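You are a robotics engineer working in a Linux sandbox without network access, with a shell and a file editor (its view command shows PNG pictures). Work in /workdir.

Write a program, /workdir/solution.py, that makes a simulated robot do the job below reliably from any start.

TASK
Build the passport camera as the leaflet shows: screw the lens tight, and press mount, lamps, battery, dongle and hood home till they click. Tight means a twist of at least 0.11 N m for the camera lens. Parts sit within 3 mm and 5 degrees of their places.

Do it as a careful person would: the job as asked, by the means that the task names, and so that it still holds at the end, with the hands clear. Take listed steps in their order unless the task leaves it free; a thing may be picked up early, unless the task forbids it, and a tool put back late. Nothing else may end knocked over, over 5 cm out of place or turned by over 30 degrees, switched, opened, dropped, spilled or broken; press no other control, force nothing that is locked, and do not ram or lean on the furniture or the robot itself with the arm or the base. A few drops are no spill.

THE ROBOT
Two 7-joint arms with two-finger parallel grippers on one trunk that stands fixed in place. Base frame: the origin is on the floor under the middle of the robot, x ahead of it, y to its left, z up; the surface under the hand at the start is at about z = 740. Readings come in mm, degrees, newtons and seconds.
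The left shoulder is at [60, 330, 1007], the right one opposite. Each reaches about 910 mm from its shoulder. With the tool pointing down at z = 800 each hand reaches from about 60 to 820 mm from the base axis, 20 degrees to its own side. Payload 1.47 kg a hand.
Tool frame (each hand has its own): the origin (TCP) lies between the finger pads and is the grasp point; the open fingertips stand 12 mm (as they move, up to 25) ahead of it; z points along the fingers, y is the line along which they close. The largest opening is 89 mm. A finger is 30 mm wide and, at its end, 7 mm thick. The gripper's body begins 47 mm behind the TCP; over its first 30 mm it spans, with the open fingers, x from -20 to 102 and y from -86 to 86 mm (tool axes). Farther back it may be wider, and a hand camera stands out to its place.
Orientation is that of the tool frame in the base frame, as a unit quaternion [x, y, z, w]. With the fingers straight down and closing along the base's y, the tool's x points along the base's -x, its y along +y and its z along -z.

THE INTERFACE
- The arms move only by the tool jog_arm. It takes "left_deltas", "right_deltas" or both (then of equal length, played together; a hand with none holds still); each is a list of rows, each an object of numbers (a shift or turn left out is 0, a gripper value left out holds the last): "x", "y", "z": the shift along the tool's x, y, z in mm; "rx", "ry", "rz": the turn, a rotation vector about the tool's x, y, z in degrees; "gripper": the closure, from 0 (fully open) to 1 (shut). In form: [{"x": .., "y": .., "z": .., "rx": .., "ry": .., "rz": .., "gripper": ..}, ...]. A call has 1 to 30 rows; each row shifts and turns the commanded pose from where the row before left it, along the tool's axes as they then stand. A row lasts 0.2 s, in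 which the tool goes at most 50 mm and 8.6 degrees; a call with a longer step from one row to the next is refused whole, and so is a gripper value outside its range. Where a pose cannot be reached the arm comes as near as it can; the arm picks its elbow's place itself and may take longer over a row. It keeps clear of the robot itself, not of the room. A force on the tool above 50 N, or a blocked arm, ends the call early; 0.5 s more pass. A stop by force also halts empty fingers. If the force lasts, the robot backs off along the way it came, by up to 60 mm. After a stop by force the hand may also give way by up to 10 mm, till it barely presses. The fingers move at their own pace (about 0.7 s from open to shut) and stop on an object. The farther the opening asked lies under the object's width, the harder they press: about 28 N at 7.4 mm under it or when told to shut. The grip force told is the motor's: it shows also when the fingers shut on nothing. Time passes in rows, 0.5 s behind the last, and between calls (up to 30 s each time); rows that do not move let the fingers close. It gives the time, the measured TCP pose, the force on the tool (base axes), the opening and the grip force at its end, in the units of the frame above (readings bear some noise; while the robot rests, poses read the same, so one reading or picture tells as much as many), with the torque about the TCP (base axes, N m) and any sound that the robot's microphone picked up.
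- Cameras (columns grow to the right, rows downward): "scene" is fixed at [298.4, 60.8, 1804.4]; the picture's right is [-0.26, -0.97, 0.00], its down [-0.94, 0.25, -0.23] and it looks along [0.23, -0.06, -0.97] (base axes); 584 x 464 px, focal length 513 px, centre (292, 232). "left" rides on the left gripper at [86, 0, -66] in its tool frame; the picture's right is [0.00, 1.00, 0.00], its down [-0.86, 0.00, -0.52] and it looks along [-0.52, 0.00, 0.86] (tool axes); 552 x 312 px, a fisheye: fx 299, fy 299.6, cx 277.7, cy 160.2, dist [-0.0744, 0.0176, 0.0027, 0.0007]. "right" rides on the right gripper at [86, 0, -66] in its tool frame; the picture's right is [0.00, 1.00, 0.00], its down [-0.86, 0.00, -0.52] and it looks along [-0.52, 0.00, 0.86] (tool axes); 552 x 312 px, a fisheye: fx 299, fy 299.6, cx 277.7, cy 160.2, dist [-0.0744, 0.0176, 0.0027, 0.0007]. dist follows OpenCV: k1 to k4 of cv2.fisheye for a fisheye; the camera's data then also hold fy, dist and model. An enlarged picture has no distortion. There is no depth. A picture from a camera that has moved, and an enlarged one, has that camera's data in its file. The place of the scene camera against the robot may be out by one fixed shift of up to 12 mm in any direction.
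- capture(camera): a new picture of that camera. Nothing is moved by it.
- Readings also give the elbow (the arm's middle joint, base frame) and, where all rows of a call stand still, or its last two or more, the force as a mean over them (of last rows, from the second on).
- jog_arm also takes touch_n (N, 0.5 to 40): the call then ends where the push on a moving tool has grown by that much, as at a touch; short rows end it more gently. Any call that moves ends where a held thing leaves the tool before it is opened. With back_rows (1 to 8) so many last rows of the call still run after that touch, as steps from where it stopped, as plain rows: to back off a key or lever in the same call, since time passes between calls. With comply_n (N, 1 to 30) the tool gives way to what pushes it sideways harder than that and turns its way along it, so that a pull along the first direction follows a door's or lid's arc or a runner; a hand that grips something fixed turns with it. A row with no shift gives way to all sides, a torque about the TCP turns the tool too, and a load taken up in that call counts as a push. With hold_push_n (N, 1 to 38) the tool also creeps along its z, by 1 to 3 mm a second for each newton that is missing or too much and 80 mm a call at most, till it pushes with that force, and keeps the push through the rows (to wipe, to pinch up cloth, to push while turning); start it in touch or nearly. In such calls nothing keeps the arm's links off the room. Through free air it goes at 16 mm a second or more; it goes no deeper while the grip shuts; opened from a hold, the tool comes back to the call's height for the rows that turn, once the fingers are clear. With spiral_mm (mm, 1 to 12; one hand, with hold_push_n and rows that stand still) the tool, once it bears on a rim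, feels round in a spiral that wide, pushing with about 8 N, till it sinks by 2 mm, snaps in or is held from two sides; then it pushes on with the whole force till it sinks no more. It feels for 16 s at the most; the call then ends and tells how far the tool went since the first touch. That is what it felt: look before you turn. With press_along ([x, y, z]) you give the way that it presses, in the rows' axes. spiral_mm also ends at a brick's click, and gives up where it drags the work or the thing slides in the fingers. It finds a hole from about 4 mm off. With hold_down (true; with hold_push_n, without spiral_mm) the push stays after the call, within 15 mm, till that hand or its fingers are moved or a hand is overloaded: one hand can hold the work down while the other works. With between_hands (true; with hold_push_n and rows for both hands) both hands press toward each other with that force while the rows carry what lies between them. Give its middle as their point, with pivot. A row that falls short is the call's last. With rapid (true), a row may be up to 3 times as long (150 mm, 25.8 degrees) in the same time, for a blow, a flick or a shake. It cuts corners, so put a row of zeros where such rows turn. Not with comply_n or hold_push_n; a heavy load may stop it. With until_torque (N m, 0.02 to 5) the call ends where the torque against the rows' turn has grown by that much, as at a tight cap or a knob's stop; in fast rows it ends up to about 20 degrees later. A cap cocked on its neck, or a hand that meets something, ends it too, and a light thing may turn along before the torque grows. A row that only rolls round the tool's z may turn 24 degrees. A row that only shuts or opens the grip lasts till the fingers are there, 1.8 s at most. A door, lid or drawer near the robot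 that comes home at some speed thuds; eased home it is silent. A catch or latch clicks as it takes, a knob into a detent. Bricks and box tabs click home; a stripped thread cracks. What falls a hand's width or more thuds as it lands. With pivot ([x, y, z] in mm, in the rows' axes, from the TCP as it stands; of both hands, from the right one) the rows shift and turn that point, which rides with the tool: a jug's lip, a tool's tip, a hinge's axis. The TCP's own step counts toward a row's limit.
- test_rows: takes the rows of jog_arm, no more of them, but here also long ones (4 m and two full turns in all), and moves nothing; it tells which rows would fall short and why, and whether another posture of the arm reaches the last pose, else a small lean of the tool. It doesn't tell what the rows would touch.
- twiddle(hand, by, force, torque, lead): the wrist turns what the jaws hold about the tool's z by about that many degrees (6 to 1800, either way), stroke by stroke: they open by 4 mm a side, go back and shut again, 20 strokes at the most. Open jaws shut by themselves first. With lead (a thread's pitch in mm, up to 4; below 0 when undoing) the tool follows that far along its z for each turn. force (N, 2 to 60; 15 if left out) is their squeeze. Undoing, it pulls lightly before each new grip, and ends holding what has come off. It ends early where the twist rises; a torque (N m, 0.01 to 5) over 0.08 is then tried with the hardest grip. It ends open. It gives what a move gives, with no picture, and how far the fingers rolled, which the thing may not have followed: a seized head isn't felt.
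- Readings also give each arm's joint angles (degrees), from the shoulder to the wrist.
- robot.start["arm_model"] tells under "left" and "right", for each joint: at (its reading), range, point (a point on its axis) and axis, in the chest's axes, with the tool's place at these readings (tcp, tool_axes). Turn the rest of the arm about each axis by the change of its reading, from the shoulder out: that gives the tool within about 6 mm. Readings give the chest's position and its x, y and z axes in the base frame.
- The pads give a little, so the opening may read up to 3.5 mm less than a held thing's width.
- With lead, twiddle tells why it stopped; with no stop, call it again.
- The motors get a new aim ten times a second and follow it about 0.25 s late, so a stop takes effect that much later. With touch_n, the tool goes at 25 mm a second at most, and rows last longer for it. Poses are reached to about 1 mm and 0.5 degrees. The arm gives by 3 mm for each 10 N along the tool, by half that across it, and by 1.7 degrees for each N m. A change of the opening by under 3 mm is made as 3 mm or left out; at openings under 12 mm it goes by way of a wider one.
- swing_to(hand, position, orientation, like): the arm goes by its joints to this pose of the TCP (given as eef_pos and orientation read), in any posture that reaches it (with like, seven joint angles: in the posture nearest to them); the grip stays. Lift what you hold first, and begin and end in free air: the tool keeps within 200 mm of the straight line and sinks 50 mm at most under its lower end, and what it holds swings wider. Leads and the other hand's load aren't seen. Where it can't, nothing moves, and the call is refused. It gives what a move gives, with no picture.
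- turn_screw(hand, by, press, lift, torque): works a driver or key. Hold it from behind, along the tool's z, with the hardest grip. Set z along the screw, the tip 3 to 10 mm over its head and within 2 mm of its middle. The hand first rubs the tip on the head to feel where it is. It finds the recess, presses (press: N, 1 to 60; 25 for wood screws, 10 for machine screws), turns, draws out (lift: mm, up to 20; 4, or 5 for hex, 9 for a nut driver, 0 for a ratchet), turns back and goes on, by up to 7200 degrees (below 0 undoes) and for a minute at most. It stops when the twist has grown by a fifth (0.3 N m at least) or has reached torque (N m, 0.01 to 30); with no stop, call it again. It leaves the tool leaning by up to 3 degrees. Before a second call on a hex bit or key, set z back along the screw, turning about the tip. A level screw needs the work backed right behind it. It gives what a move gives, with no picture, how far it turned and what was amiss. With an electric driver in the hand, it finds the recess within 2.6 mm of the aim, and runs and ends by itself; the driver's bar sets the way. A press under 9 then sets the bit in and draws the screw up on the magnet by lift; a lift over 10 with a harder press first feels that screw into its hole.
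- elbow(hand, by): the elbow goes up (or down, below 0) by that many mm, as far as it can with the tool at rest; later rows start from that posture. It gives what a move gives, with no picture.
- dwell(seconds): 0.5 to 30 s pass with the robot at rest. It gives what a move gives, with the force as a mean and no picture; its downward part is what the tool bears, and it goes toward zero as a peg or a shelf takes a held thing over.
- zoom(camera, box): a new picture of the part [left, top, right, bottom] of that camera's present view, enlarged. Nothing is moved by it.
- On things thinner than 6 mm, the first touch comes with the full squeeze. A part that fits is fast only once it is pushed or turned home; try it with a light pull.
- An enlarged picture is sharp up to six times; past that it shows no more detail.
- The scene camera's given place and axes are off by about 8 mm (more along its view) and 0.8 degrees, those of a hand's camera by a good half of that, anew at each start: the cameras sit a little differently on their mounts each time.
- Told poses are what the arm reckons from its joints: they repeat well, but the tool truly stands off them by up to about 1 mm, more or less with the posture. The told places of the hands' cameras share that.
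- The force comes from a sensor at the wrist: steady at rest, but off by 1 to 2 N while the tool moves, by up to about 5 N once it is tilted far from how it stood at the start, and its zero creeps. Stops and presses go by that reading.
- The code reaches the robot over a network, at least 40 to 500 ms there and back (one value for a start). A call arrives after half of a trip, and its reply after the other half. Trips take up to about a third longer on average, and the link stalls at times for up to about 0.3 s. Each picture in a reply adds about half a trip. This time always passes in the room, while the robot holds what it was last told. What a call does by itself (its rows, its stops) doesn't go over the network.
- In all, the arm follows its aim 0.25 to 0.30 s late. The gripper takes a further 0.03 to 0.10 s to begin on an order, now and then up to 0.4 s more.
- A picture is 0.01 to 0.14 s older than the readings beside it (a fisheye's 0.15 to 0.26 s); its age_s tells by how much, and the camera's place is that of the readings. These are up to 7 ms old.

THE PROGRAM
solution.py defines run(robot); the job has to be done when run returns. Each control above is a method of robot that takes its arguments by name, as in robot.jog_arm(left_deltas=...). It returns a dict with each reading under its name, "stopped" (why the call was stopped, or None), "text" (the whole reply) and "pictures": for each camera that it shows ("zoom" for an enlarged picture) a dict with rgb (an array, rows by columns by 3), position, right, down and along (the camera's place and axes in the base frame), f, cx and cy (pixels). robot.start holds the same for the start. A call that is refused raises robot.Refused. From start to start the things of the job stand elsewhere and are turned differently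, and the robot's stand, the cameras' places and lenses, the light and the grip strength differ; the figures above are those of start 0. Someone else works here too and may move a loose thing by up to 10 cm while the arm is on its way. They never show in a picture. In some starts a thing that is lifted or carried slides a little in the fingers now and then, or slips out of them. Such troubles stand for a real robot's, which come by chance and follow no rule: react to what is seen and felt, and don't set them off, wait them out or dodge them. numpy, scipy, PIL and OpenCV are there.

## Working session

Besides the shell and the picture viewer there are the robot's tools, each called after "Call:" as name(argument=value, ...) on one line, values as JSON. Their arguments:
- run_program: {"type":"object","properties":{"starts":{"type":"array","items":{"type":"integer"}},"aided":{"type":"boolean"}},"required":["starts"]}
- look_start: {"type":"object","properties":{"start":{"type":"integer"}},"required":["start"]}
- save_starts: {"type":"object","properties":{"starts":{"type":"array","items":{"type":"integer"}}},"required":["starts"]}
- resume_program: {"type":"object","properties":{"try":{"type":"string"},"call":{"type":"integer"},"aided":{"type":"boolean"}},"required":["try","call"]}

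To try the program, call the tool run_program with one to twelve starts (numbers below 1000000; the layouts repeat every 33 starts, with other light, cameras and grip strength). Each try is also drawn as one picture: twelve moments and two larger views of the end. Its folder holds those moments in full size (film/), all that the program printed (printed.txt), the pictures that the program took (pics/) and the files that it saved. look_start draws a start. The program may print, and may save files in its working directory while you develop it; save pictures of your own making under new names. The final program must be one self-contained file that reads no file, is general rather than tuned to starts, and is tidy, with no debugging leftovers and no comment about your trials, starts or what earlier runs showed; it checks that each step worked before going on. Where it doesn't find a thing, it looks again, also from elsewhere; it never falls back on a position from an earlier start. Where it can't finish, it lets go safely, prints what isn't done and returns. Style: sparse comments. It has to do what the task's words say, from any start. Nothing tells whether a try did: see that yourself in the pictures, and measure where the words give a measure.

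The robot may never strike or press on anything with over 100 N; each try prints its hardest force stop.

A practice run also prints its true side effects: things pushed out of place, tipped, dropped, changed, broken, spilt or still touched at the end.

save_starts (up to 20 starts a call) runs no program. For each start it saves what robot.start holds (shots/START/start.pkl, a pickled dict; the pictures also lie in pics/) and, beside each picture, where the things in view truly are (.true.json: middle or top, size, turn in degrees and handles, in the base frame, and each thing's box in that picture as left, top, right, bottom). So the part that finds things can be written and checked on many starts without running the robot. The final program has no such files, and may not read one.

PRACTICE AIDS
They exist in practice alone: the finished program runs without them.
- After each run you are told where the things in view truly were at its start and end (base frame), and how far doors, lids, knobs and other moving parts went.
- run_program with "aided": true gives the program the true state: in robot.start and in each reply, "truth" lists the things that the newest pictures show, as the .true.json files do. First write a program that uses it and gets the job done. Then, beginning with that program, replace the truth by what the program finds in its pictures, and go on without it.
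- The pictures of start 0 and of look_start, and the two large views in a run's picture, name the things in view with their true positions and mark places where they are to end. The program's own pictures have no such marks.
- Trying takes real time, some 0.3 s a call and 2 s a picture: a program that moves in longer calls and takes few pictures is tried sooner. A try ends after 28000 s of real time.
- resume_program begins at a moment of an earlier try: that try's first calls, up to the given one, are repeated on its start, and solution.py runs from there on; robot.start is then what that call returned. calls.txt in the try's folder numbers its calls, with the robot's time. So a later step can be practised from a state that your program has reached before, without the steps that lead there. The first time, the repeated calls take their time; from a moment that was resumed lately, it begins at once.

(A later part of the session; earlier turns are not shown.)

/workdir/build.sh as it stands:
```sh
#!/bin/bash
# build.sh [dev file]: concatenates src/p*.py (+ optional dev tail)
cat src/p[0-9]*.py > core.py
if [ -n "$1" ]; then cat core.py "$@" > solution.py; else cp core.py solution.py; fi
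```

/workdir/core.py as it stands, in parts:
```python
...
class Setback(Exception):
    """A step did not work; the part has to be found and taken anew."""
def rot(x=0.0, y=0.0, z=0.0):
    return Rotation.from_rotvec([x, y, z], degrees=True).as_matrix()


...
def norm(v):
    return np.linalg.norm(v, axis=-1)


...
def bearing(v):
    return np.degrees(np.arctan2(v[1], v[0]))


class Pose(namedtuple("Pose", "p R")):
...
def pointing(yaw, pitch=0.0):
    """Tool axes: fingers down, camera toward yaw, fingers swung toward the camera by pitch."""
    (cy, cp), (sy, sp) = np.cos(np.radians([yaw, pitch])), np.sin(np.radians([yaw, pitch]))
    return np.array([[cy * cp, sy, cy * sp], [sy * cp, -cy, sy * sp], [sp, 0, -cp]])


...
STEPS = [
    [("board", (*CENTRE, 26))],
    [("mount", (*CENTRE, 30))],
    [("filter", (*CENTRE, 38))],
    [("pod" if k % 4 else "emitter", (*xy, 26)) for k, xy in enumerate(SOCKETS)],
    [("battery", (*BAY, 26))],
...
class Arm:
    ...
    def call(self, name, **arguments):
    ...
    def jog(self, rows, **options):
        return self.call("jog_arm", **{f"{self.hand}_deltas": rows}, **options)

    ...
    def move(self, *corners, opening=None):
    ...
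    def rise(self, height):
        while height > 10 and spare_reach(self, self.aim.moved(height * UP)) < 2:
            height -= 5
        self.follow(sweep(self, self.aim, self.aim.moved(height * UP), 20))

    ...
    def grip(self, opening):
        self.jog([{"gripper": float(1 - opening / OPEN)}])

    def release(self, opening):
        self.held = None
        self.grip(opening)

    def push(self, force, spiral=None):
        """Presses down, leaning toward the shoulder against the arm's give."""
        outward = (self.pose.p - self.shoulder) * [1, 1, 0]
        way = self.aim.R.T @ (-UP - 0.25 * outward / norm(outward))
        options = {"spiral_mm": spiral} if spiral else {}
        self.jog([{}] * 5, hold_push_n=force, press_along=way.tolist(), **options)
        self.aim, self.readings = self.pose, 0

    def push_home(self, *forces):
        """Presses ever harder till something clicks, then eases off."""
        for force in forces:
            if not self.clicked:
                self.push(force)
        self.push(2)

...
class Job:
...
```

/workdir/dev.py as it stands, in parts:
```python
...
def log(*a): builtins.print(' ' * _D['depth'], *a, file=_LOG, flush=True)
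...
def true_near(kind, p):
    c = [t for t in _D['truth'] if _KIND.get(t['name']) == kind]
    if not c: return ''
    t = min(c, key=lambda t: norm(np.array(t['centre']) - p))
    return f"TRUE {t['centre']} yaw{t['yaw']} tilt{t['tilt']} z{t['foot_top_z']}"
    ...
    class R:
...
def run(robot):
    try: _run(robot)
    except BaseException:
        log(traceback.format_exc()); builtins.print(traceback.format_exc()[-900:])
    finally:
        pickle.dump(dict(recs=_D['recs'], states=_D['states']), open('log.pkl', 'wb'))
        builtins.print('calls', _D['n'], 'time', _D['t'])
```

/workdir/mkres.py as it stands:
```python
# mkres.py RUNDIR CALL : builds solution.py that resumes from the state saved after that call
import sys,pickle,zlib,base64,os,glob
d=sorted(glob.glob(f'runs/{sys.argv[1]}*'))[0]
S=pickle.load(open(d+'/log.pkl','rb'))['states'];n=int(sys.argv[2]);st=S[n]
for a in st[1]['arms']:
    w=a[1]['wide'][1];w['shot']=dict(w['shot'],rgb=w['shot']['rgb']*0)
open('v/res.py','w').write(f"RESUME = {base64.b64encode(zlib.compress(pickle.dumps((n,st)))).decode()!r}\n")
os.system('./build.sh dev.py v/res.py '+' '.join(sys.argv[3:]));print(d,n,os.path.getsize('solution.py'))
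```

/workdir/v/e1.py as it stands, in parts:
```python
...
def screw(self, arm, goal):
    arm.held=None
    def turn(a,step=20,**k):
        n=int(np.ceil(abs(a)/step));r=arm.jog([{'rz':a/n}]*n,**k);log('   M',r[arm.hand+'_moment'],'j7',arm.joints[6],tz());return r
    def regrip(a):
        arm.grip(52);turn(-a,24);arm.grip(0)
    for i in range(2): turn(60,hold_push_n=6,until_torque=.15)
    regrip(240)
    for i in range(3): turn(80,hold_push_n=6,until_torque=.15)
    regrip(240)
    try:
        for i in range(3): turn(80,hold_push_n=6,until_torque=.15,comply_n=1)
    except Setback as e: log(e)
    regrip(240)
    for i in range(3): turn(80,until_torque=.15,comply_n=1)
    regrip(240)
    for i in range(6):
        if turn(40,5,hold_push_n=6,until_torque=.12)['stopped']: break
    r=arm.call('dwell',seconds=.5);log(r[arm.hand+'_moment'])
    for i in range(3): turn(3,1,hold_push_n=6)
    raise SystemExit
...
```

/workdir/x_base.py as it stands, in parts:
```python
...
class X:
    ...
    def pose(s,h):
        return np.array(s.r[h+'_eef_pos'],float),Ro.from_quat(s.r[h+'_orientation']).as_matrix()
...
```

```bash
cd /workdir && awk '/ sight\(/,/Traceback/' runs/013_start1/log.txt | sed 's/  */ /g; s/jog_arm//; s/hold_push_n/hp/; s/until_torque/ut/' | sed "s/('mount.*'using', //" | cut -c1-260
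```

```text
 sight( R (-30.00 0.00 39))
 #304 607s R zoom box=(143 75 408 312) => 
 fit lens moved [-0.4 -0.2 -0.9] turn [ 0.1 -0.2 -0. ] share 0.81
 fit housing moved [-1.4 -1.3 -0.8] turn [-0. -0. -0.3] share 0.90
 fit mount moved [ 0.2 -0.1 -0. ] turn [0. 0. 0.1] share 0.92
 -> <625.9,37.2,778.2 yaw-15.1 z1.000> hold <-0.4,-0.0,40.1 y45 p-0> at <626.5,38.3,793.2 yaw-15.1 z1.000> TRUE [627.0, 37.0, 816.0] yaw143.0 tilt0 z[794.0, 838.0] housing <629.3,7.4,740.0 yaw-83.1 z1.000> TRUE [630.0, 7.0, 760.0] yaw-83.0 tilt0 z[740.0, 781.0
 #305 608s R  2r => <626.9,37.8,827.1 y30 p-0> w41.6 F[0.7, -0.3, -1.2] 
 #306 610s R  9r touch_n=4.00 => <627.0,37.9,823.3 y30 p-0> w41.6 F[0.4, -0.1, 0.2] 6 : TOUCH
 #307 612s R  5r hp=7 => <625.9,37.4,820.7 y30 p0> w41.6 F[0.6, 0.3, 5.4] 
 #308 613s R  3r hp=6 ut=0.15 => <625.8,36.7,820.2 y-30 p0> w41.6 F[0.5, -0.9, 4.2] heard: pop | 
 M [0.13, 0.12, 0.02] j7 72.3 [('using', [630.0, 7.0, 760.0], -83.0), ('mount', [626.0, 37.0, 777.0], 97.0), (' lens', [626.0, 37.0, 803.0], 83.0)]
 #309 614s R  3r hp=6 ut=0.15 => <625.1,36.3,820.0 y-90 p0> w41.6 F[-1.2, -1.2, 5.3] 
 M [-0.06, 0.24, 0.02] j7 127.3 [('using', [630.0, 7.0, 760.0], -83.0), ('mount', [626.0, 37.0, 777.0], 97.0), (' lens', [626.0, 37.0, 803.0], 24.0)]
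 #310 616s R  1r g52 => <625.0,36.2,819.8 y-90 p0> w52.1 F[1.0, 0.0, -0.1] heard: snap | 
 #311 618s R  10r => <625.2,36.3,816.0 y150 p0> w52.1 F[0.4, -0.5, -0.2] 
 M [0.08, 0.08, -0.01] j7 -98.1 [('using', [630.0, 7.0, 760.0], -83.0), ('mount', [626.0, 37.0, 777.0], 97.0), (' lens', [626.0, 37.0, 803.0], 24.0)]
 #312 620s R  1r g0 => <625.6,37.0,816.7 y150 p0> w42.1 F[2.6, 2.0, 0.9] 
 #313 622s R  4r hp=6 ut=0.15 => <625.1,36.7,816.5 y70 p-0> w42.1 F[-1.3, -1.8, 6.7] 
 M [-0.01, 0.17, 0.02] j7 -22.2 [('using', [630.0, 7.0, 760.0], -83.0), ('mount', [626.0, 37.0, 777.0], 97.0), (' lens', [626.0, 37.0, 803.0], -57.0)]
 #314 623s R  4r hp=6 ut=0.15 => <624.2,37.3,816.4 y-10 p-0> w42.1 F[-3.6, -1.7, 6.8] 
 M [-0.01, 0.17, 0.03] j7 51.6 [('using', [630.0, 7.0, 760.0], -83.0), ('mount', [626.0, 37.0, 777.0], 97.0), (' lens', [626.0, 37.0, 803.0], -137.0)]
 #315 625s R  4r hp=6 ut=0.15 => <625.2,37.8,816.2 y-90 p-0> w42.1 F[0.4, 0.6, 5.0] 
 M [-0.01, 0.19, 0.02] j7 125.4 [('using', [630.0, 7.0, 760.0], -83.0), ('mount', [626.0, 37.0, 777.0], 97.0), (' lens', [626.0, 37.0, 802.0], 143.0)]
 #316 626s R  1r g52 => <625.2,37.7,816.1 y-91 p0> w52.1 F[0.5, -0.3, 0.2] 
 #317 629s R  10r => <625.1,36.9,812.8 y150 p0> w52.1 F[0.6, -0.2, -0.1] 
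 M [0.04, 0.09, -0.01] j7 -99.9 [('using', [630.0, 7.0, 760.0], -83.0), ('mount', [626.0, 37.0, 777.0], 97.0), (' lens', [626.0, 37.0, 802.0], 143.0)]
 #318 630s R  1r g0 => <625.3,37.0,812.5 y150 p0> w41.6 F[3.1, 2.5, -0.2] 
 #319 632s R  4r hp=6 ut=0.15 comply_n=1 => <624.7,36.7,812.3 y70 p0> w41.6 F[0.9, -0.1, 5.1] 
 M [0.03, 0.18, 0.03] j7 -24.4 [('using', [630.0, 7.0, 760.0], -83.0), ('mount', [626.0, 37.0, 777.0], 97.0), (' lens', [626.0, 37.0, 802.0], 62.0)]
 #320 634s R  4r hp=6 ut=0.15 comply_n=1 => <624.5,37.1,811.8 y-10 p0> w41.6 F[0.9, -0.3, 6.0] heard: pop | 
 M [-0.06, 0.24, 0.03] j7 49.6 [('using', [630.0, 7.0, 760.0], -83.0), ('mount', [626.0, 37.0, 777.0], 96.0), (' lens', [626.0, 37.0, 802.0], -18.0)]
 #321 635s R  4r hp=6 ut=0.15 comply_n=1 => <625.1,37.3,811.7 y-90 p-0> w41.6 F[0.0, -0.3, 5.8] 
 M [0.14, 0.1, 0.01] j7 122.6 [('using', [630.0, 7.0, 760.0], -83.0), ('mount', [626.0, 37.0, 777.0], 96.0), (' lens', [626.0, 37.0, 802.0], -97.0)]
 #322 636s R  1r g52 => <625.5,37.7,811.7 y-90 p-0> w52.1 F[0.5, -0.2, -0.1] heard: snap | 
 #323 639s R  10r => <623.6,35.7,806.5 y150 p-0> w52.1 F[0.5, -0.5, 0.2] 
 M [0.09, 0.1, 0.01] j7 -100.4 [('using', [630.0, 7.0, 760.0], -83.0), ('mount', [626.0, 36.0, 777.0], 96.0), (' lens', [626.0, 36.0, 802.0], -98.0)]
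 #324 641s R  1r g0 => <623.8,37.5,807.1 y150 p0> w41.6 F[2.0, 1.9, -0.1] 
 #325 642s R  4r ut=0.15 comply_n=1 => <625.3,37.8,806.8 y70 p0> w41.6 F[3.9, 1.1, -0.1] 
 M [0.07, 0.18, 0.03] j7 -25.8 [('using', [629.0, 7.0, 760.0], -83.0), ('mount', [626.0, 36.0, 777.0], 96.0), (' lens', [626.0, 36.0, 802.0], -177.0)]
 #326 644s R  4r ut=0.15 comply_n=1 => <626.4,36.5,806.6 y-11 p0> w41.6 F[2.5, -3.4, 0.5] 
 M [-0.13, 0.19, 0.03] j7 48.2 [('using', [629.0, 7.0, 760.0], -83.0), ('mount', [626.0, 36.0, 777.0], 96.0), (' lens', [626.0, 36.0, 801.0], 102.0)]
 #327 645s R  4r ut=0.15 comply_n=1 => <625.4,35.1,806.4 y-90 p0> w41.6 F[-2.1, -4.1, -0.1] 
 M [0.03, 0.08, 0.01] j7 121.0 [('using', [629.0, 7.0, 760.0], -83.0), ('mount', [626.0, 36.0, 777.0], 96.0), (' lens', [626.0, 36.0, 801.0], 22.0)]
 #328 647s R  1r g52 => <625.4,35.1,806.5 y-90 p0> w52.1 F[0.7, -0.3, -0.2] 
 #329 649s R  10r => <625.8,36.3,807.7 y150 p0> w52.1 F[0.6, -0.1, 0.1] 
 M [0.01, 0.09, -0.01] j7 -102.2 [('using', [629.0, 7.0, 760.0], -83.0), ('mount', [626.0, 36.0, 777.0], 96.0), (' lens', [626.0, 36.0, 801.0], 22.0)]
 #330 651s R  1r g0 => <625.7,36.1,807.2 y150 p0> w41.6 F[0.7, -0.3, -0.1] 
 #331 653s R  8r hp=6 ut=0.12 => <625.5,36.0,806.8 y110 p0> w41.6 F[-3.7, -4.2, 5.8] 
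 M [0.07, 0.14, 0.02] j7 -65.0 [('using', [629.0, 7.0, 760.0], -83.0), ('mount', [626.0, 36.0, 777.0], 96.0), (' lens', [626.0, 36.0, 801.0], -18.0)]
 #332 656s R  8r hp=6 ut=0.12 => <625.0,36.0,806.7 y70 p-0> w41.6 F[-3.6, -4.4, 5.3] 
 M [0.06, 0.13, 0.02] j7 -27.6 [('using', [630.0, 7.0, 760.0], -83.0), ('mount', [626.0, 36.0, 777.0], 96.0), (' lens', [626.0, 36.0, 801.0], -58.0)]
 #333 658s R  8r hp=6 ut=0.12 => <624.4,36.4,806.4 y30 p-0> w41.6 F[-4.8, -3.4, 6.0] 
 M [-0.02, 0.16, 0.01] j7 8.9 [('using', [630.0, 7.0, 760.0], -83.0), ('mount', [626.0, 36.0, 777.0], 96.0), (' lens', [626.0, 36.0, 801.0], -98.0)]
 #334 660s R  8r hp=6 ut=0.12 => <624.3,36.7,806.3 y-10 p0> w41.6 F[-3.2, -2.4, 5.5] 
 M [-0.17, 0.2, 0.01] j7 46.0 [('using', [630.0, 7.0, 760.0], -83.0), ('mount', [626.0, 36.0, 777.0], 96.0), (' lens', [626.0, 36.0, 801.0], -138.0)]
 #335 662s R  8r hp=6 ut=0.12 => <624.9,37.1,806.4 y-50 p-0> w41.6 F[-3.8, -2.0, 5.8] 
 M [-0.01, 0.21, 0.02] j7 82.4 [('using', [630.0, 7.0, 760.0], -83.0), ('mount', [626.0, 36.0, 777.0], 96.0), (' lens', [626.0, 36.0, 800.0], -178.0)]
 #336 665s R  8r hp=6 ut=0.12 => <625.1,37.1,806.4 y-77 p-0> w41.6 F[0.1, -0.1, 0.8] 6 : the torque grew by the amount asked
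 M [0.03, 0.07, -0.15] j7 107.2 [('using', [630.0, 7.0, 760.0], -83.0), ('mount', [626.0, 36.0, 777.0], 96.0), (' lens', [626.0, 36.0, 800.0], 155.0)]
 #337 666s R dwell seconds=0.50 => <625.1,37.1,806.4 y-77 p-0> w41.6 F[0.2, -0.1, 0.4] 
 [0.03, 0.07, -0.15]
 #338 667s R  3r hp=6 => <625.2,37.2,806.3 y-79 p-0> w41.6 F[-3.4, -2.7, 7.3] 
 M [-0.01, 0.2, 0.15] j7 109.2 [('using', [630.0, 7.0, 760.0], -83.0), ('mount', [626.0, 36.0, 777.0], 96.0), (' lens', [626.0, 36.0, 800.0], 153.0)]
 #339 668s R  3r hp=6 => <625.2,37.1,806.3 y-82 p-0> w41.6 F[-2.6, -2.2, 6.1] 
 M [-0.01, 0.2, 0.16] j7 112.2 [('using', [630.0, 7.0, 760.0], -83.0), ('mount', [626.0, 36.0, 777.0], 96.0), (' lens', [626.0, 36.0, 800.0], 150.0)]
 #340 670s R  3r hp=6 => <625.2,37.1,806.3 y-85 p-0> w41.6 F[-2.6, -2.1, 6.1] 
 M [-0.05, 0.15, 0.2] j7 114.5 [('using', [630.0, 7.0, 760.0], -83.0), ('mount', [626.0, 36.0, 777.0], 96.0), (' lens', [626.0, 36.0, 800.0], 147.0)]
 Traceback (most recent call last):
```

```bash
cd /workdir && cat > v/e1.py <<'EOF'

def screw(self, arm, goal):
    arm.held=None
    def M(r): log('      M',r[arm.hand+'_moment'],'j7',arm.joints[6]);return r
    def turn(a,step=20,**k):
        n=int(np.ceil(abs(a)/step));return M(arm.jog([{'rz':a/n}]*n,**k))
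    def regrip(a,z=0):
        arm.push(1);arm.grip(52);arm.jog([{'z':z}]);turn(-a,24);arm.grip(0);arm.push(12)
    regrip(110,810-arm.pose.p[2]and arm.pose.p[2]-810)
    for k in range(5):
        for i in range(2):
            r=turn(110,8,hold_push_n=12,until_torque=.1)
            if r['stopped']:break
        if r['stopped']:break
        regrip(220)
    arm.push(12)
    for i in range(3): turn(3,1,hold_push_n=12)
    arm.push(1);arm.grip(52);arm.grip(0)
    for i in range(8):
        r=M(arm.jog([{'y':.7},{},{}]))
        if 'pop' in r['text']:break
    arm.grip(52);arm.jog([{'y':-.7*(i+1)}]);arm.grip(0)
    for f in (5,10,15,20,25):
        arm.clicked=False;arm.push(f)
        if arm.clicked:break
    arm.push(1)
    for i in range(12):
        r=M(arm.jog([{'z':-1.5},{},{}]))
        if 'pop' in r['text']:break
    raise Setback('end')
Job.screw=screw
def recover(self): raise KeyError
Job.recover=recover
EOF
python mkres.py 012_start1 297 v/e1.py; sed -i 's/builtins.print(traceback.format_exc()\[-900:\])/builtins.print(traceback.format_exc()[-250:])/' dev.py
```

```text
runs/012_start1 297 100618
```

Call:
resume_program(try="012_start1", call=297, aided=false)

```text
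start 1: the program ran to its end; ended at 723 s after 72 calls; force stops 0; side effects: pc lens is still touched; picture: runs/014_start1/film.png
truly, at the start (base frame, mm): camera housing middle [636.0, 12.0, 760.0], turned -80.0 degrees; sensor board middle [583.0, 191.0, 756.0], turned -90.0 degrees; lens filter middle [487.0, -15.0, 745.0], turned -112.0 degrees; lens mount middle [694.0, 299.0, 747.0], turned 51.0 degrees; camera lens middle [429.0, 177.0, 762.0], turned 158.0 degrees; lens hood middle [466.0, 326.0, 752.0], turned -139.0 degrees; iris emitter middle [476.0, -363.0, 750.0], turned 98.0 degrees; flash pod middle [649.0, -250.0, 750.0], turned 39.0 degrees; flash pod middle [488.0, -153.0, 750.0], turned 67.0 degrees; flash pod middle [504.0, -100.0, 750.0], turned 111.0 degrees; iris emitter middle [638.0, -165.0, 750.0], turned -57.0 degrees; flash pod middle [511.0, -194.0, 750.0], turned -176.0 degrees; flash pod middle [673.0, -385.0, 750.0], turned 68.0 degrees; flash pod middle [568.0, -225.0, 750.0], turned 41.0 degrees; camera battery middle [828.0, -261.0, 751.0], turned -17.0 degrees; signing dongle middle [742.0, -354.0, 746.0], turned -125.0 degrees
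truly, at the end (base frame, mm): camera housing middle [630.0, 7.0, 760.0], turned -83.0 degrees; sensor board middle [626.0, 37.0, 772.0], turned -83.0 degrees; lens mount middle [626.0, 37.0, 777.0], turned 96.0 degrees; camera lens middle [626.0, 38.0, 801.0], turned -45.0 degrees; lens hood middle [466.0, 326.0, 752.0], turned -139.0 degrees; iris emitter middle [619.0, 96.0, 777.0], turned 140.0 degrees; flash pod middle [674.0, 0.0, 777.0], turned 66.0 degrees; flash pod middle [567.0, 30.0, 777.0], turned 79.0 degrees; flash pod middle [579.0, 74.0, 777.0], turned 124.0 degrees; iris emitter middle [634.0, -23.0, 777.0], turned -60.0 degrees; flash pod middle [590.0, -10.0, 777.0], turned -164.0 degrees; flash pod middle [686.0, 44.0, 777.0], turned 95.0 degrees; flash pod middle [664.0, 84.0, 777.0], turned 54.0 degrees; camera battery middle [670.0, -77.0, 777.0], turned 98.0 degrees; signing dongle middle [595.0, -86.0, 788.0], turned 97.0 degrees; board rest middle [582.0, 234.0, 745.0], turned -90.0 degrees
[369] lens: end
Traceback (most recent call last):
  File "solution.py", line 1527, in run
    try: _run(robot)
         ~~~~^^^^^^^
  File "solution.py", line 1371, in run
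    job.build()
    ~~~~~~~~~^^
  File "solution.py", line 1360, in build
    self.recover()
    ~~~~~~~~~~~~^^
  File "solution.py", line 1565, in recover
    def recover(self): raise KeyError
                       ^^^^^^^^^^^^^^
KeyError

calls 369 time 723.2
```

```bash
cd /workdir && awk '/#307/,/Traceback/' runs/014_start1/log.txt | sed 's/  */ /g; s/jog_arm//; s/hold_push_n/hp/; s/until_torque/ut/' | tr '\n' ' ' | sed 's/#/\n#/g' | grep -v "g52\|=> .*w52" | cut -c1-200
```

```text
 
#307 612s R  5r hp=7 => <626.2,37.5,821.2 y30 p0> w41.6 F[-0.6, -1.0, 6.7]   
#308 613s R  5r hp=1 => <626.3,37.6,821.2 y30 p0> w41.6 F[0.4, -0.1, 0.5]   
#310 615s R  1r => <626.6,38.0,810.1 y30 p-0> w51.6 F[0.6, 0.4, 0.4]   
#311 617s R  5r => <627.2,37.5,810.6 y140 p-0> w51.6 F[0.7, 0.1, 0.3]   M [0.0, 0.09, 0.01] j7 -87.9  
#312 619s R  1r g0 => <625.8,36.7,809.9 y140 p0> w42.1 F[-1.4, -2.8, 0.6]   
#313 620s R  5r hp=12 => <625.9,36.7,809.9 y140 p0> w42.1 F[-8.2, -5.8, 12.4]   
#314 625s R  14r hp=12 ut=0.10 => <625.6,37.5,808.8 y30 p-0> w42.1 F[-9.5, -5.7, 12.0] heard: pop |   M [0.06, 0.36, 0.01] j7 15.2  
#315 628s R  14r hp=12 ut=0.10 => <626.2,37.9,808.0 y-80 p-0> w41.6 F[-9.0, -5.5, 11.4]   M [-0.07, 0.17, 0.01] j7 116.2  
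#316 630s R  5r hp=1 => <626.1,36.8,808.1 y-80 p-0> w41.6 F[-0.6, 0.8, 0.1]   
#320 636s R  1r g0 => <626.0,36.7,808.0 y140 p0> w41.6 F[0.8, -0.2, 0.1]   
#321 638s R  5r hp=12 => <626.1,36.8,807.9 y140 p-0> w41.6 F[-5.3, -5.8, 9.6]   
#322 642s R  14r hp=12 ut=0.10 => <626.1,36.9,807.2 y30 p-0> w41.6 F[-6.4, -6.2, 11.0]   M [0.01, 0.26, 0.03] j7 12.6  
#323 645s R  14r hp=12 ut=0.10 => <626.2,36.8,806.8 y-80 p-0> w41.6 F[-7.1, -5.7, 10.6]   M [-0.01, 0.27, 0.02] j7 114.0  
#324 647s R  5r hp=1 => <626.2,36.8,806.8 y-80 p-0> w41.6 F[0.0, -3.0, 1.8]   
#328 653s R  1r g0 => <624.6,38.2,806.6 y140 p0> w41.6 F[-1.6, -0.6, 0.4]   
#329 654s R  5r hp=12 => <624.6,38.3,806.5 y140 p0> w41.6 F[-9.0, -8.2, 10.4]   
#330 658s R  14r hp=12 ut=0.10 => <627.7,37.7,806.4 y30 p-0> w41.6 F[-3.3, -5.9, 11.9]   M [-0.08, 0.39, 0.02] j7 11.4  
#331 662s R  14r hp=12 ut=0.10 => <626.5,34.8,806.0 y-81 p0> w41.6 F[-6.8, -10.1, 11.5]   M [-0.16, 0.39, 0.03] j7 112.7  
#332 663s R  5r hp=1 => <626.4,34.8,806.0 y-81 p0> w41.6 F[2.3, -3.8, -0.1]   
#336 670s R  1r g0 => <623.3,39.2,805.5 y140 p-0> w42.1 F[-1.9, -2.8, 1.0]   
#337 672s R  5r hp=12 => <623.4,39.3,805.4 y140 p-0> w42.1 F[-7.7, -7.7, 10.2]   
#338 675s R  14r hp=12 ut=0.10 => <629.2,38.7,805.0 y30 p0> w42.1 F[0.8, -4.8, 11.3]   M [-0.03, 0.11, 0.04] j7 9.9  
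#339 678s R  14r hp=12 ut=0.10 => <626.6,33.6,803.7 y-81 p1> w41.6 F[-5.7, -12.9, 12.2]   M [-0.18, 0.25, 0.05] j7 111.1  
#340 680s R  5r hp=1 => <626.5,33.6,803.7 y-81 p1> w41.6 F[0.4, -9.2, 3.2]   
#344 687s R  1r g0 => <622.6,39.9,803.0 y140 p0> w41.3 F[-1.3, -2.5, 1.0]   
#345 688s R  5r hp=12 => <622.7,39.9,803.0 y140 p0> w41.3 F[-7.7, -7.7, 9.3]   
#346 691s R  14r hp=12 ut=0.10 => <625.0,41.6,803.2 y96 p0> w41.3 F[0.6, 0.4, 0.0] heard: pop | 7 : the torque grew by the amount asked  M [0.05, 0.12, -0.01] j7 -53.1  
#347 692s R  5r hp=12 => <625.1,41.7,802.9 y96 p0> w41.3 F[-0.8, -2.5, 12.7]   
#348 694s R  3r hp=12 => <624.7,41.2,802.9 y94 p0> w41.3 F[-2.6, -5.3, 12.5]   M [0.0, 0.34, 0.36] j7 -50.7  
#349 695s R  3r hp=12 => <624.8,40.9,803.0 y91 p0> w41.3 F[-1.9, -5.3, 12.7]   M [0.01, 0.41, 0.68] j7 -48.7  
#350 696s R  3r hp=12 => <624.9,40.9,803.5 y91 p0> w41.3 F[0.9, 0.0, 1.4] 3 : the held thing left the tool  M [0.13, 0.12, 0.12] j7 -48.1  
#351 698s R  5r hp=1 => <624.9,40.9,803.5 y91 p0> w41.3 F[1.2, -0.1, 0.5]   
#353 700s R  1r g0 => <625.0,40.8,803.7 y90 p0> w41.3 F[0.5, -0.4, 0.2]   
#354 702s R  3r => <625.1,40.8,803.7 y90 p0> w41.3 F[-2.2, -0.2, 0.5]   M [0.04, 0.04, 0.07] j7 -47.8  
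#355 703s R  3r => <625.1,40.8,803.7 y90 p0> w41.3 F[-2.1, -0.2, 0.5]   M [0.05, 0.07, 0.07] j7 -47.8  
#356 704s R  3r => <625.1,40.8,803.7 y90 p0> w41.3 F[-6.2, -2.7, 1.7]   M [0.06, 0.04, 0.08] j7 -47.9  
#357 705s R  3r => <625.1,40.8,803.7 y90 p0> w41.3 F[-8.2, -3.1, 2.3]   M [0.05, 0.02, 0.07] j7 -47.9  
#358 706s R  3r => <625.1,40.8,803.7 y90 p0> w41.3 F[-8.2, -3.3, 2.4]   M [0.09, 0.04, 0.07] j7 -47.9  
#359 708s R  3r => <626.6,41.8,803.7 y90 p0> w41.3 F[-6.7, -2.3, 2.5] heard: pop |   M [0.03, 0.19, -0.02] j7 -48.0  
#362 712s R  1r g0 => <626.2,40.9,804.1 y90 p0> w41.3 F[4.5, 1.6, 0.3]   
#363 714s R  5r hp=5 => <626.2,40.9,804.1 y90 p0> w41.3 F[4.1, 0.4, 4.2]   
#364 715s R  5r hp=10 => <626.2,40.8,804.1 y90 p0> w41.3 F[1.9, -0.5, 10.5]   
#365 717s R  5r hp=15 => <626.1,40.8,804.1 y90 p1> w41.3 F[2.1, -1.2, 15.1]   
#366 719s R  5r hp=20 => <626.1,40.7,804.1 y90 p1> w41.3 F[1.6, -2.1, 20.9]   
#367 720s R  5r hp=25 => <626.1,40.7,804.0 y90 p1> w41.3 F[0.6, -2.4, 25.7]   
#368 722s R  5r hp=1 => <626.2,40.8,804.1 y90 p1> w41.3 F[1.7, -0.5, 2.5]   
#369 723s R  3r => <625.2,41.1,804.0 y90 p0> w41.3 F[1.0, -0.3, 0.6] heard: pop |   M [0.07, 0.07, 0.0] j7 -47.7  SETBACK in insert: end  PRINT lens: end  Traceback (most recent call last): 
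```

```bash
cd /workdir && awk '/#307/,/Traceback/' runs/014_start1/log.txt | grep "heard" | sed 's/  */ /g' | cut -c1-170; grep -h "heard" runs/012*/log.txt | grep -o "heard: [^|]*" | sort | uniq -c; grep -h -B1 "heard: snap" runs/012_start[01]/log.txt | grep -v "^--" | sed 's/  */ /g' | cut -c1-110 | head -8
```

```text
 #314 625s R jog_arm 14r hold_push_n=12 until_torque=0.10 => <625.6,37.5,808.8 y30 p-0> w42.1 F[-9.5, -5.7, 12.0] heard: pop | 
 #317 631s R jog_arm 1r g52 => <626.3,36.5,808.2 y-80 p0> w52.4 F[0.8, -0.3, -0.1] heard: snap | 
 #346 691s R jog_arm 14r hold_push_n=12 until_torque=0.10 => <625.0,41.6,803.2 y96 p0> w41.3 F[0.6, 0.4, 0.0] heard: pop | 7 : the torque grew by the amount asked
 #352 699s R jog_arm 1r g52 => <624.8,40.9,803.3 y90 p0> w51.6 F[0.4, -0.1, -0.3] heard: snap | 
 #359 708s R jog_arm 3r => <626.6,41.8,803.7 y90 p0> w41.3 F[-6.7, -2.3, 2.5] heard: pop | 
 #360 709s R jog_arm 1r g52 => <626.7,41.8,803.9 y90 p0> w52.4 F[0.4, -0.1, 0.1] heard: snap | 
 #369 723s R jog_arm 3r => <625.2,41.1,804.0 y90 p0> w41.3 F[1.0, -0.3, 0.6] heard: pop | 
      5 heard: pop 
     31 heard: snap
     19 heard: snap 
 #58 109s L jog_arm 0.0 => <623.2,50.7,798.5 y-4 p14> w51.9 F[-2.8, 1.8, 8.1] 
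 #59 111s L jog_arm 0.0 => <622.3,51.1,797.3 y-4 p15> w51.9 F[-5.7, 3.0, 20.0] heard: snap
 #98 200s R jog_arm 0.0 => <688.4,51.5,815.2 y30 p15> w0.0 F[-0.4, -0.3, 18.3] 
 #99 202s R jog_arm 0.0 => <688.2,51.4,814.2 y30 p16> w0.0 F[-2.7, -1.6, 30.6] heard: snap
 #111 229s R jog_arm 0.0 => <666.5,91.0,804.1 y45 p14> w18.9 F[-2.0, -1.2, 7.8] 
 #112 230s R jog_arm 0.0 => <665.8,90.6,802.9 y45 p15> w18.9 F[-4.3, -3.2, 20.1] heard: snap
 #125 257s R jog_arm 0.0 => <660.7,5.5,802.9 y45 p7> w18.9 F[-1.5, -0.4, 7.6] 
 #126 259s R jog_arm 0.0 => <660.1,5.6,801.5 y45 p8> w18.9 F[-4.6, -2.5, 20.0] heard: snap
```

```bash
cd /workdir && cat > v/e1.py <<'EOF'

def build(self):
    arm=self.arms[1];arm.call('dwell',seconds=.5);arm.aim=arm.pose
    Z={}
    def rd(r): return np.round(np.r_[r['right_ft_force'],r['right_moment']]-Z['z'],2)
    def fresh(z):
        arm.aim=arm.pose;arm.push(1);arm.grip(54);arm.aim=arm.pose;arm.readings=0
        for _ in range(2): arm.move(Pose(np.array([625.3,36.9,z]),pointing(0)))
        r=arm.call('dwell',seconds=.5);Z['z']=np.r_[r['right_ft_force'],r['right_moment']]
        arm.grip(0);arm.aim=arm.pose
    def test(name,z,row,n,push=0):
        fresh(z);o=[]
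        if push: arm.push(push)
        k=dict(hold_push_n=push) if push else {}
        r=arm.call('dwell',seconds=.5);o.append(rd(r))
        for i in range(n):
            r=arm.jog([row,{},{}],**k);o.append(rd(r))
            if 'pop' in r['text']:break
        np.set_printoptions(precision=2)
        log('TEST',name,'POP' if 'pop' in r['text'] else 'held',i+1,o[0],o[-3:] )
        arm.jog([{a:-b*(i+1) for a,b in row.items()}]) if abs(row.get('rx',0)+row.get('ry',0))<9 else 0
    test('lat y',812,{'y':.6},12)
    test('lat x',812,{'x':.6},12)
    test('lat y push',812,{'y':.6},14,12)
    test('tilt x',812,{'rx':.25},12)
    test('tilt y',812,{'ry':.25},12)
    test('lat y shallow',830,{'y':.6},12)
    test('pull',812,{'z':-1.5},25)
Job.build=build
def run(robot):
    j=Job(robot);j.build()
EOF
python mkres.py 012_start1 297 v/e1.py
```

```text
runs/012_start1 297 100812
```

Call:
resume_program(try="013_start1", call=43)

```text
start 1: the program crashed; ended at 73 s after 4 calls; force stops 0; side effects: pc sensor is still touched; picture: runs/015_start1/film.png
truly, at the start (base frame, mm): camera housing middle [636.0, 12.0, 760.0], turned -80.0 degrees; sensor board middle [583.0, 191.0, 756.0], turned -90.0 degrees; lens filter middle [487.0, -15.0, 745.0], turned -112.0 degrees; lens mount middle [694.0, 299.0, 747.0], turned 51.0 degrees; camera lens middle [429.0, 177.0, 762.0], turned 158.0 degrees; lens hood middle [466.0, 326.0, 752.0], turned -139.0 degrees; iris emitter middle [476.0, -363.0, 750.0], turned 98.0 degrees; flash pod middle [649.0, -250.0, 750.0], turned 39.0 degrees; flash pod middle [488.0, -153.0, 750.0], turned 67.0 degrees; flash pod middle [504.0, -100.0, 750.0], turned 111.0 degrees; iris emitter middle [638.0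, -165.0, 750.0], turned -57.0 degrees; flash pod middle [511.0, -194.0, 750.0], turned -176.0 degrees; flash pod middle [673.0, -385.0, 750.0], turned 68.0 degrees; flash pod middle [568.0, -225.0, 750.0], turned 41.0 degrees; camera battery middle [828.0, -261.0, 751.0], turned -17.0 degrees; signing dongle middle [742.0, -354.0, 746.0], turned -125.0 degrees
truly, at the end (base frame, mm): camera housing middle [636.0, 12.0, 760.0], turned -80.0 degrees; sensor board middle [636.0, 50.0, 789.0], turned -80.0 degrees; lens filter middle [487.0, -15.0, 745.0], turned -112.0 degrees; lens mount middle [694.0, 299.0, 747.0], turned 51.0 degrees; camera lens middle [429.0, 177.0, 762.0], turned 158.0 degrees; lens hood middle [466.0, 326.0, 752.0], turned -139.0 degrees; iris emitter middle [476.0, -363.0, 750.0], turned 98.0 degrees; flash pod middle [649.0, -250.0, 750.0], turned 39.0 degrees; flash pod middle [488.0, -153.0, 750.0], turned 67.0 degrees; flash pod middle [504.0, -100.0, 750.0], turned 111.0 degrees; iris emitter middle [638.0, -165.0, 750.0], turned -57.0 degrees; flash pod middle [511.0, -194.0, 750.0], turned -176.0 degrees; flash pod middle [673.0, -385.0, 750.0], turned 68.0 degrees; flash pod middle [568.0, -225.0, 750.0], turned 41.0 degrees; camera battery middle [828.0, -261.0, 751.0], turned -17.0 degrees; signing dongle middle [742.0, -354.0, 746.0], turned -125.0 degrees
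Traceback (most recent call last):
  File "solution.py", line 1564, in run
    j=Job(robot);j.build()
                 ~~~~~~~^^
  File "solution.py", line 1555, in build
    test('lat y',812,{'y':.6},12)
    ~~~~^^^^^^^^^^^^^^^^^^^^^^^^^
  File "solution.py", line 1545, in test
    fresh(z);o=[]
    ~~~~~^^^
  File "solution.py", line 1541, in fresh
    for _ in range(2): arm.move(Pose(np.array([625.3,36.9,z]),pointing(0)))
                       ~~~~~~~~^^^^^^^^^^^^^^^^^^^^^^^^^^^^^^^^^^^^^^^^^^^^
  File "solution.py", line 1007, in move
    raise Setback(f"the {self.hand} hand did not get there")
<run_path>.Setback: the right hand did not get there
```

Call:
resume_program(try="013_start1", call=340)

```text
start 1: the program ran to its end; ended at 860 s after 151 calls; force stops 0; side effects: pc lens is still touched; picture: runs/016_start1/film.png
truly, at the start (base frame, mm): camera housing middle [636.0, 12.0, 760.0], turned -80.0 degrees; sensor board middle [583.0, 191.0, 756.0], turned -90.0 degrees; lens filter middle [487.0, -15.0, 745.0], turned -112.0 degrees; lens mount middle [694.0, 299.0, 747.0], turned 51.0 degrees; camera lens middle [429.0, 177.0, 762.0], turned 158.0 degrees; lens hood middle [466.0, 326.0, 752.0], turned -139.0 degrees; iris emitter middle [476.0, -363.0, 750.0], turned 98.0 degrees; flash pod middle [649.0, -250.0, 750.0], turned 39.0 degrees; flash pod middle [488.0, -153.0, 750.0], turned 67.0 degrees; flash pod middle [504.0, -100.0, 750.0], turned 111.0 degrees; iris emitter middle [638.0, -165.0, 750.0], turned -57.0 degrees; flash pod middle [511.0, -194.0, 750.0], turned -176.0 degrees; flash pod middle [673.0, -385.0, 750.0], turned 68.0 degrees; flash pod middle [568.0, -225.0, 750.0], turned 41.0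 degrees; camera battery middle [828.0, -261.0, 751.0], turned -17.0 degrees; signing dongle middle [742.0, -354.0, 746.0], turned -125.0 degrees
truly, at the end (base frame, mm): camera housing middle [630.0, 7.0, 760.0], turned -83.0 degrees; sensor board middle [627.0, 37.0, 772.0], turned -83.0 degrees; lens mount middle [627.0, 37.0, 779.0], turned 96.0 degrees; camera lens middle [626.0, 37.0, 802.0], turned 149.0 degrees; lens hood middle [466.0, 326.0, 752.0], turned -139.0 degrees; iris emitter middle [620.0, 96.0, 777.0], turned 140.0 degrees; flash pod middle [674.0, 0.0, 777.0], turned 66.0 degrees; flash pod middle [567.0, 30.0, 777.0], turned 79.0 degrees; flash pod middle [580.0, 74.0, 777.0], turned 124.0 degrees; iris emitter middle [634.0, -23.0, 777.0], turned -60.0 degrees; flash pod middle [590.0, -11.0, 777.0], turned -164.0 degrees; flash pod middle [686.0, 44.0, 777.0], turned 95.0 degrees; flash pod middle [664.0, 84.0, 777.0], turned 54.0 degrees; camera battery middle [670.0, -77.0, 777.0], turned 98.0 degrees; signing dongle middle [595.0, -86.0, 788.0], turned 97.0 degrees; board rest middle [582.0, 234.0, 745.0], turned -90.0 degrees
```

```bash
cd /workdir && grep "TEST\|heard" runs/016_start1/log.txt | sed 's/  */ /g; s/array//g' | cut -c1-260
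```

```text
 #312 692s R jog_arm 3r => <625.0,36.1,813.1 y0 p-0> w42.1 F[3.5, 4.7, 1.2] heard: pop | 
 TEST lat y POP 7 [-0.4 -0.1 2.6 -0.03 -0.03 0.01] [([ 4.1 , 6. , 0.7 , -0.14, -0.03, -0.06]), ([ 3.9 , 5.9 , 0.7 , -0.14, -0.06, -0.06]), ([ 2.7 , 4.8 , 1.4 , 0.09, -0.04, 0.14])]
 #315 695s R jog_arm 1r g54 => <625.4,36.6,812.7 y-0 p-0> w54.0 F[0.4, -0.2, 0.1] heard: snap | 
 #331 715s R jog_arm 3r => <627.4,37.6,813.2 y0 p-1> w42.1 F[-10.1, -4.0, 4.2] heard: pop | 
 TEST lat x POP 11 [0.3 0. 0. 0.04 0.03 0. ] [([-12.4 , -5.2 , 4.1 , 0.09, 0.22, -0.09]), ([-12.5 , -5.2 , 4.2 , 0.1 , 0.21, -0.09]), ([-10.6 , -3.9 , 4.2 , 0.02, 0.29, -0.04])]
 TEST lat y push held 14 [-0.4 -0.7 11.8 -0.19 0.19 0. ] [([ 2.6 , 7.5 , 11.3 , -0.08, 0.06, -0.15]), ([ 1.9 , 7. , 12.7 , -0.11, 0.1 , -0.13]), ([ 3.4 , 8.7 , 11.6 , -0.09, 0.08, -0.17])]
 TEST tilt x held 12 [ 1.9 1.3 -0.3 0.05 -0.01 0.05] [([ 1.4 , -3. , 3.2 , -0.17, -0.04, 0.03]), ([ 1.7 , -3.2 , 3.4 , -0.15, 0.02, 0.03]), ([ 1. , -3.2 , 3.8 , -0.19, 0.03, 0.04])]
 TEST tilt y held 12 [-0.1 0. 0.2 -0.01 0. 0.01] [([-2.7 , 0.3 , 0.5 , 0.02, 0.14, 0.02]), ([-2.6 , 0.4 , 0.8 , 0.04, 0.14, 0.01]), ([-4. , -1. , 1.5 , -0.07, 0.24, 0.01])]
 TEST lat y shallow held 12 [ 0. 0.3 0. -0.02 -0.01 0.01] [([ 2.1 , 6.5 , 0.2 , 0.31, -0.08, -0.05]), ([ 2.5 , 7.5 , 0.3 , 0.36, -0.08, -0.07]), ([ 1.7 , 7.7 , 0.4 , 0.36, -0.04, -0.07])]
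 TEST pull held 25 [ 0.2 -0.1 0. -0.01 0.03 0. ] [([ 0.3 , 0. , -1.9 , -0.01, 0.04, 0. ]), ([ 0.5 , 0.1 , -2. , -0.01, 0.07, 0.01]), ([ 0.4 , 0.2 , -2. , -0.03, 0.05, -0.01])]
```

```bash
cd /workdir && cat > v/e1.py <<'EOF'

STEPS[3:6]=[];STEPS[-1:]=[]
def screw(self, arm, goal):
    h=arm.hand;arm.push(2);arm.release(54)
    c=np.array([*goal.p[:2],810.]);mid=bearing(c-arm.shoulder)
    def pose(t): return Pose(c.copy(),pointing(mid+t))
    def centre():
        for t in (-45,45):
            arm.move(pose(t));arm.grip(0);y=arm.pose.R[:,1];c[:]+=y*(y@(arm.pose.p-c))*[1,1,0];arm.grip(54)
        log('CENTRE',c,goal.p)
    def fix():
        arm.aim=arm.pose;arm.readings=0;arm.grip(54);arm.move(pose(0));arm.grip(0);arm.clicked=False;arm.push_home(12,22);arm.grip(54)
    def tw(by,f):
        arm.move(pose(60 if by>0 else -60))
        r=arm.call('twiddle',hand=h,by=by,force=f,lead=np.sign(by)*1.0,torque=.14);arm.aim=arm.pose;arm.readings=0
        log('TEST twiddle',by,f,'POP' if 'pop' in r['text'] else 'ok',r['stopped'],true_near('lens',c))
        if 'pop' in r['text']:fix()
    def own(n,span,step,**k):
        pops=0;F=[]
        for i in range(n):
            arm.move(pose(span/2));z=np.array(arm.call('dwell',seconds=.5)[h+'_ft_force']);arm.grip(0);m=int(span/step)
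            r=arm.jog([{'rz':step}]*m,until_torque=.1,**k);F.append(round(norm(r[h+'_ft_force']-z),1));arm.aim=Pose(arm.aim.p,arm.aim.R@rot(z=m*step));pops+='pop' in r['text'];arm.grip(54)
            if r['stopped']:break
        log('TEST own',span,step,k,'pops',pops,F,true_near('lens',c))
    centre()
    tw(400,3)
    own(2,120,8)
    own(2,120,8,comply_n=1)
    tw(-700,3)
    tw(500,8)
    tw(900,3)
    arm.rise(50)
Job.screw=screw
EOF
./build.sh dev.py v/e1.py
```

```text
(no output)
```

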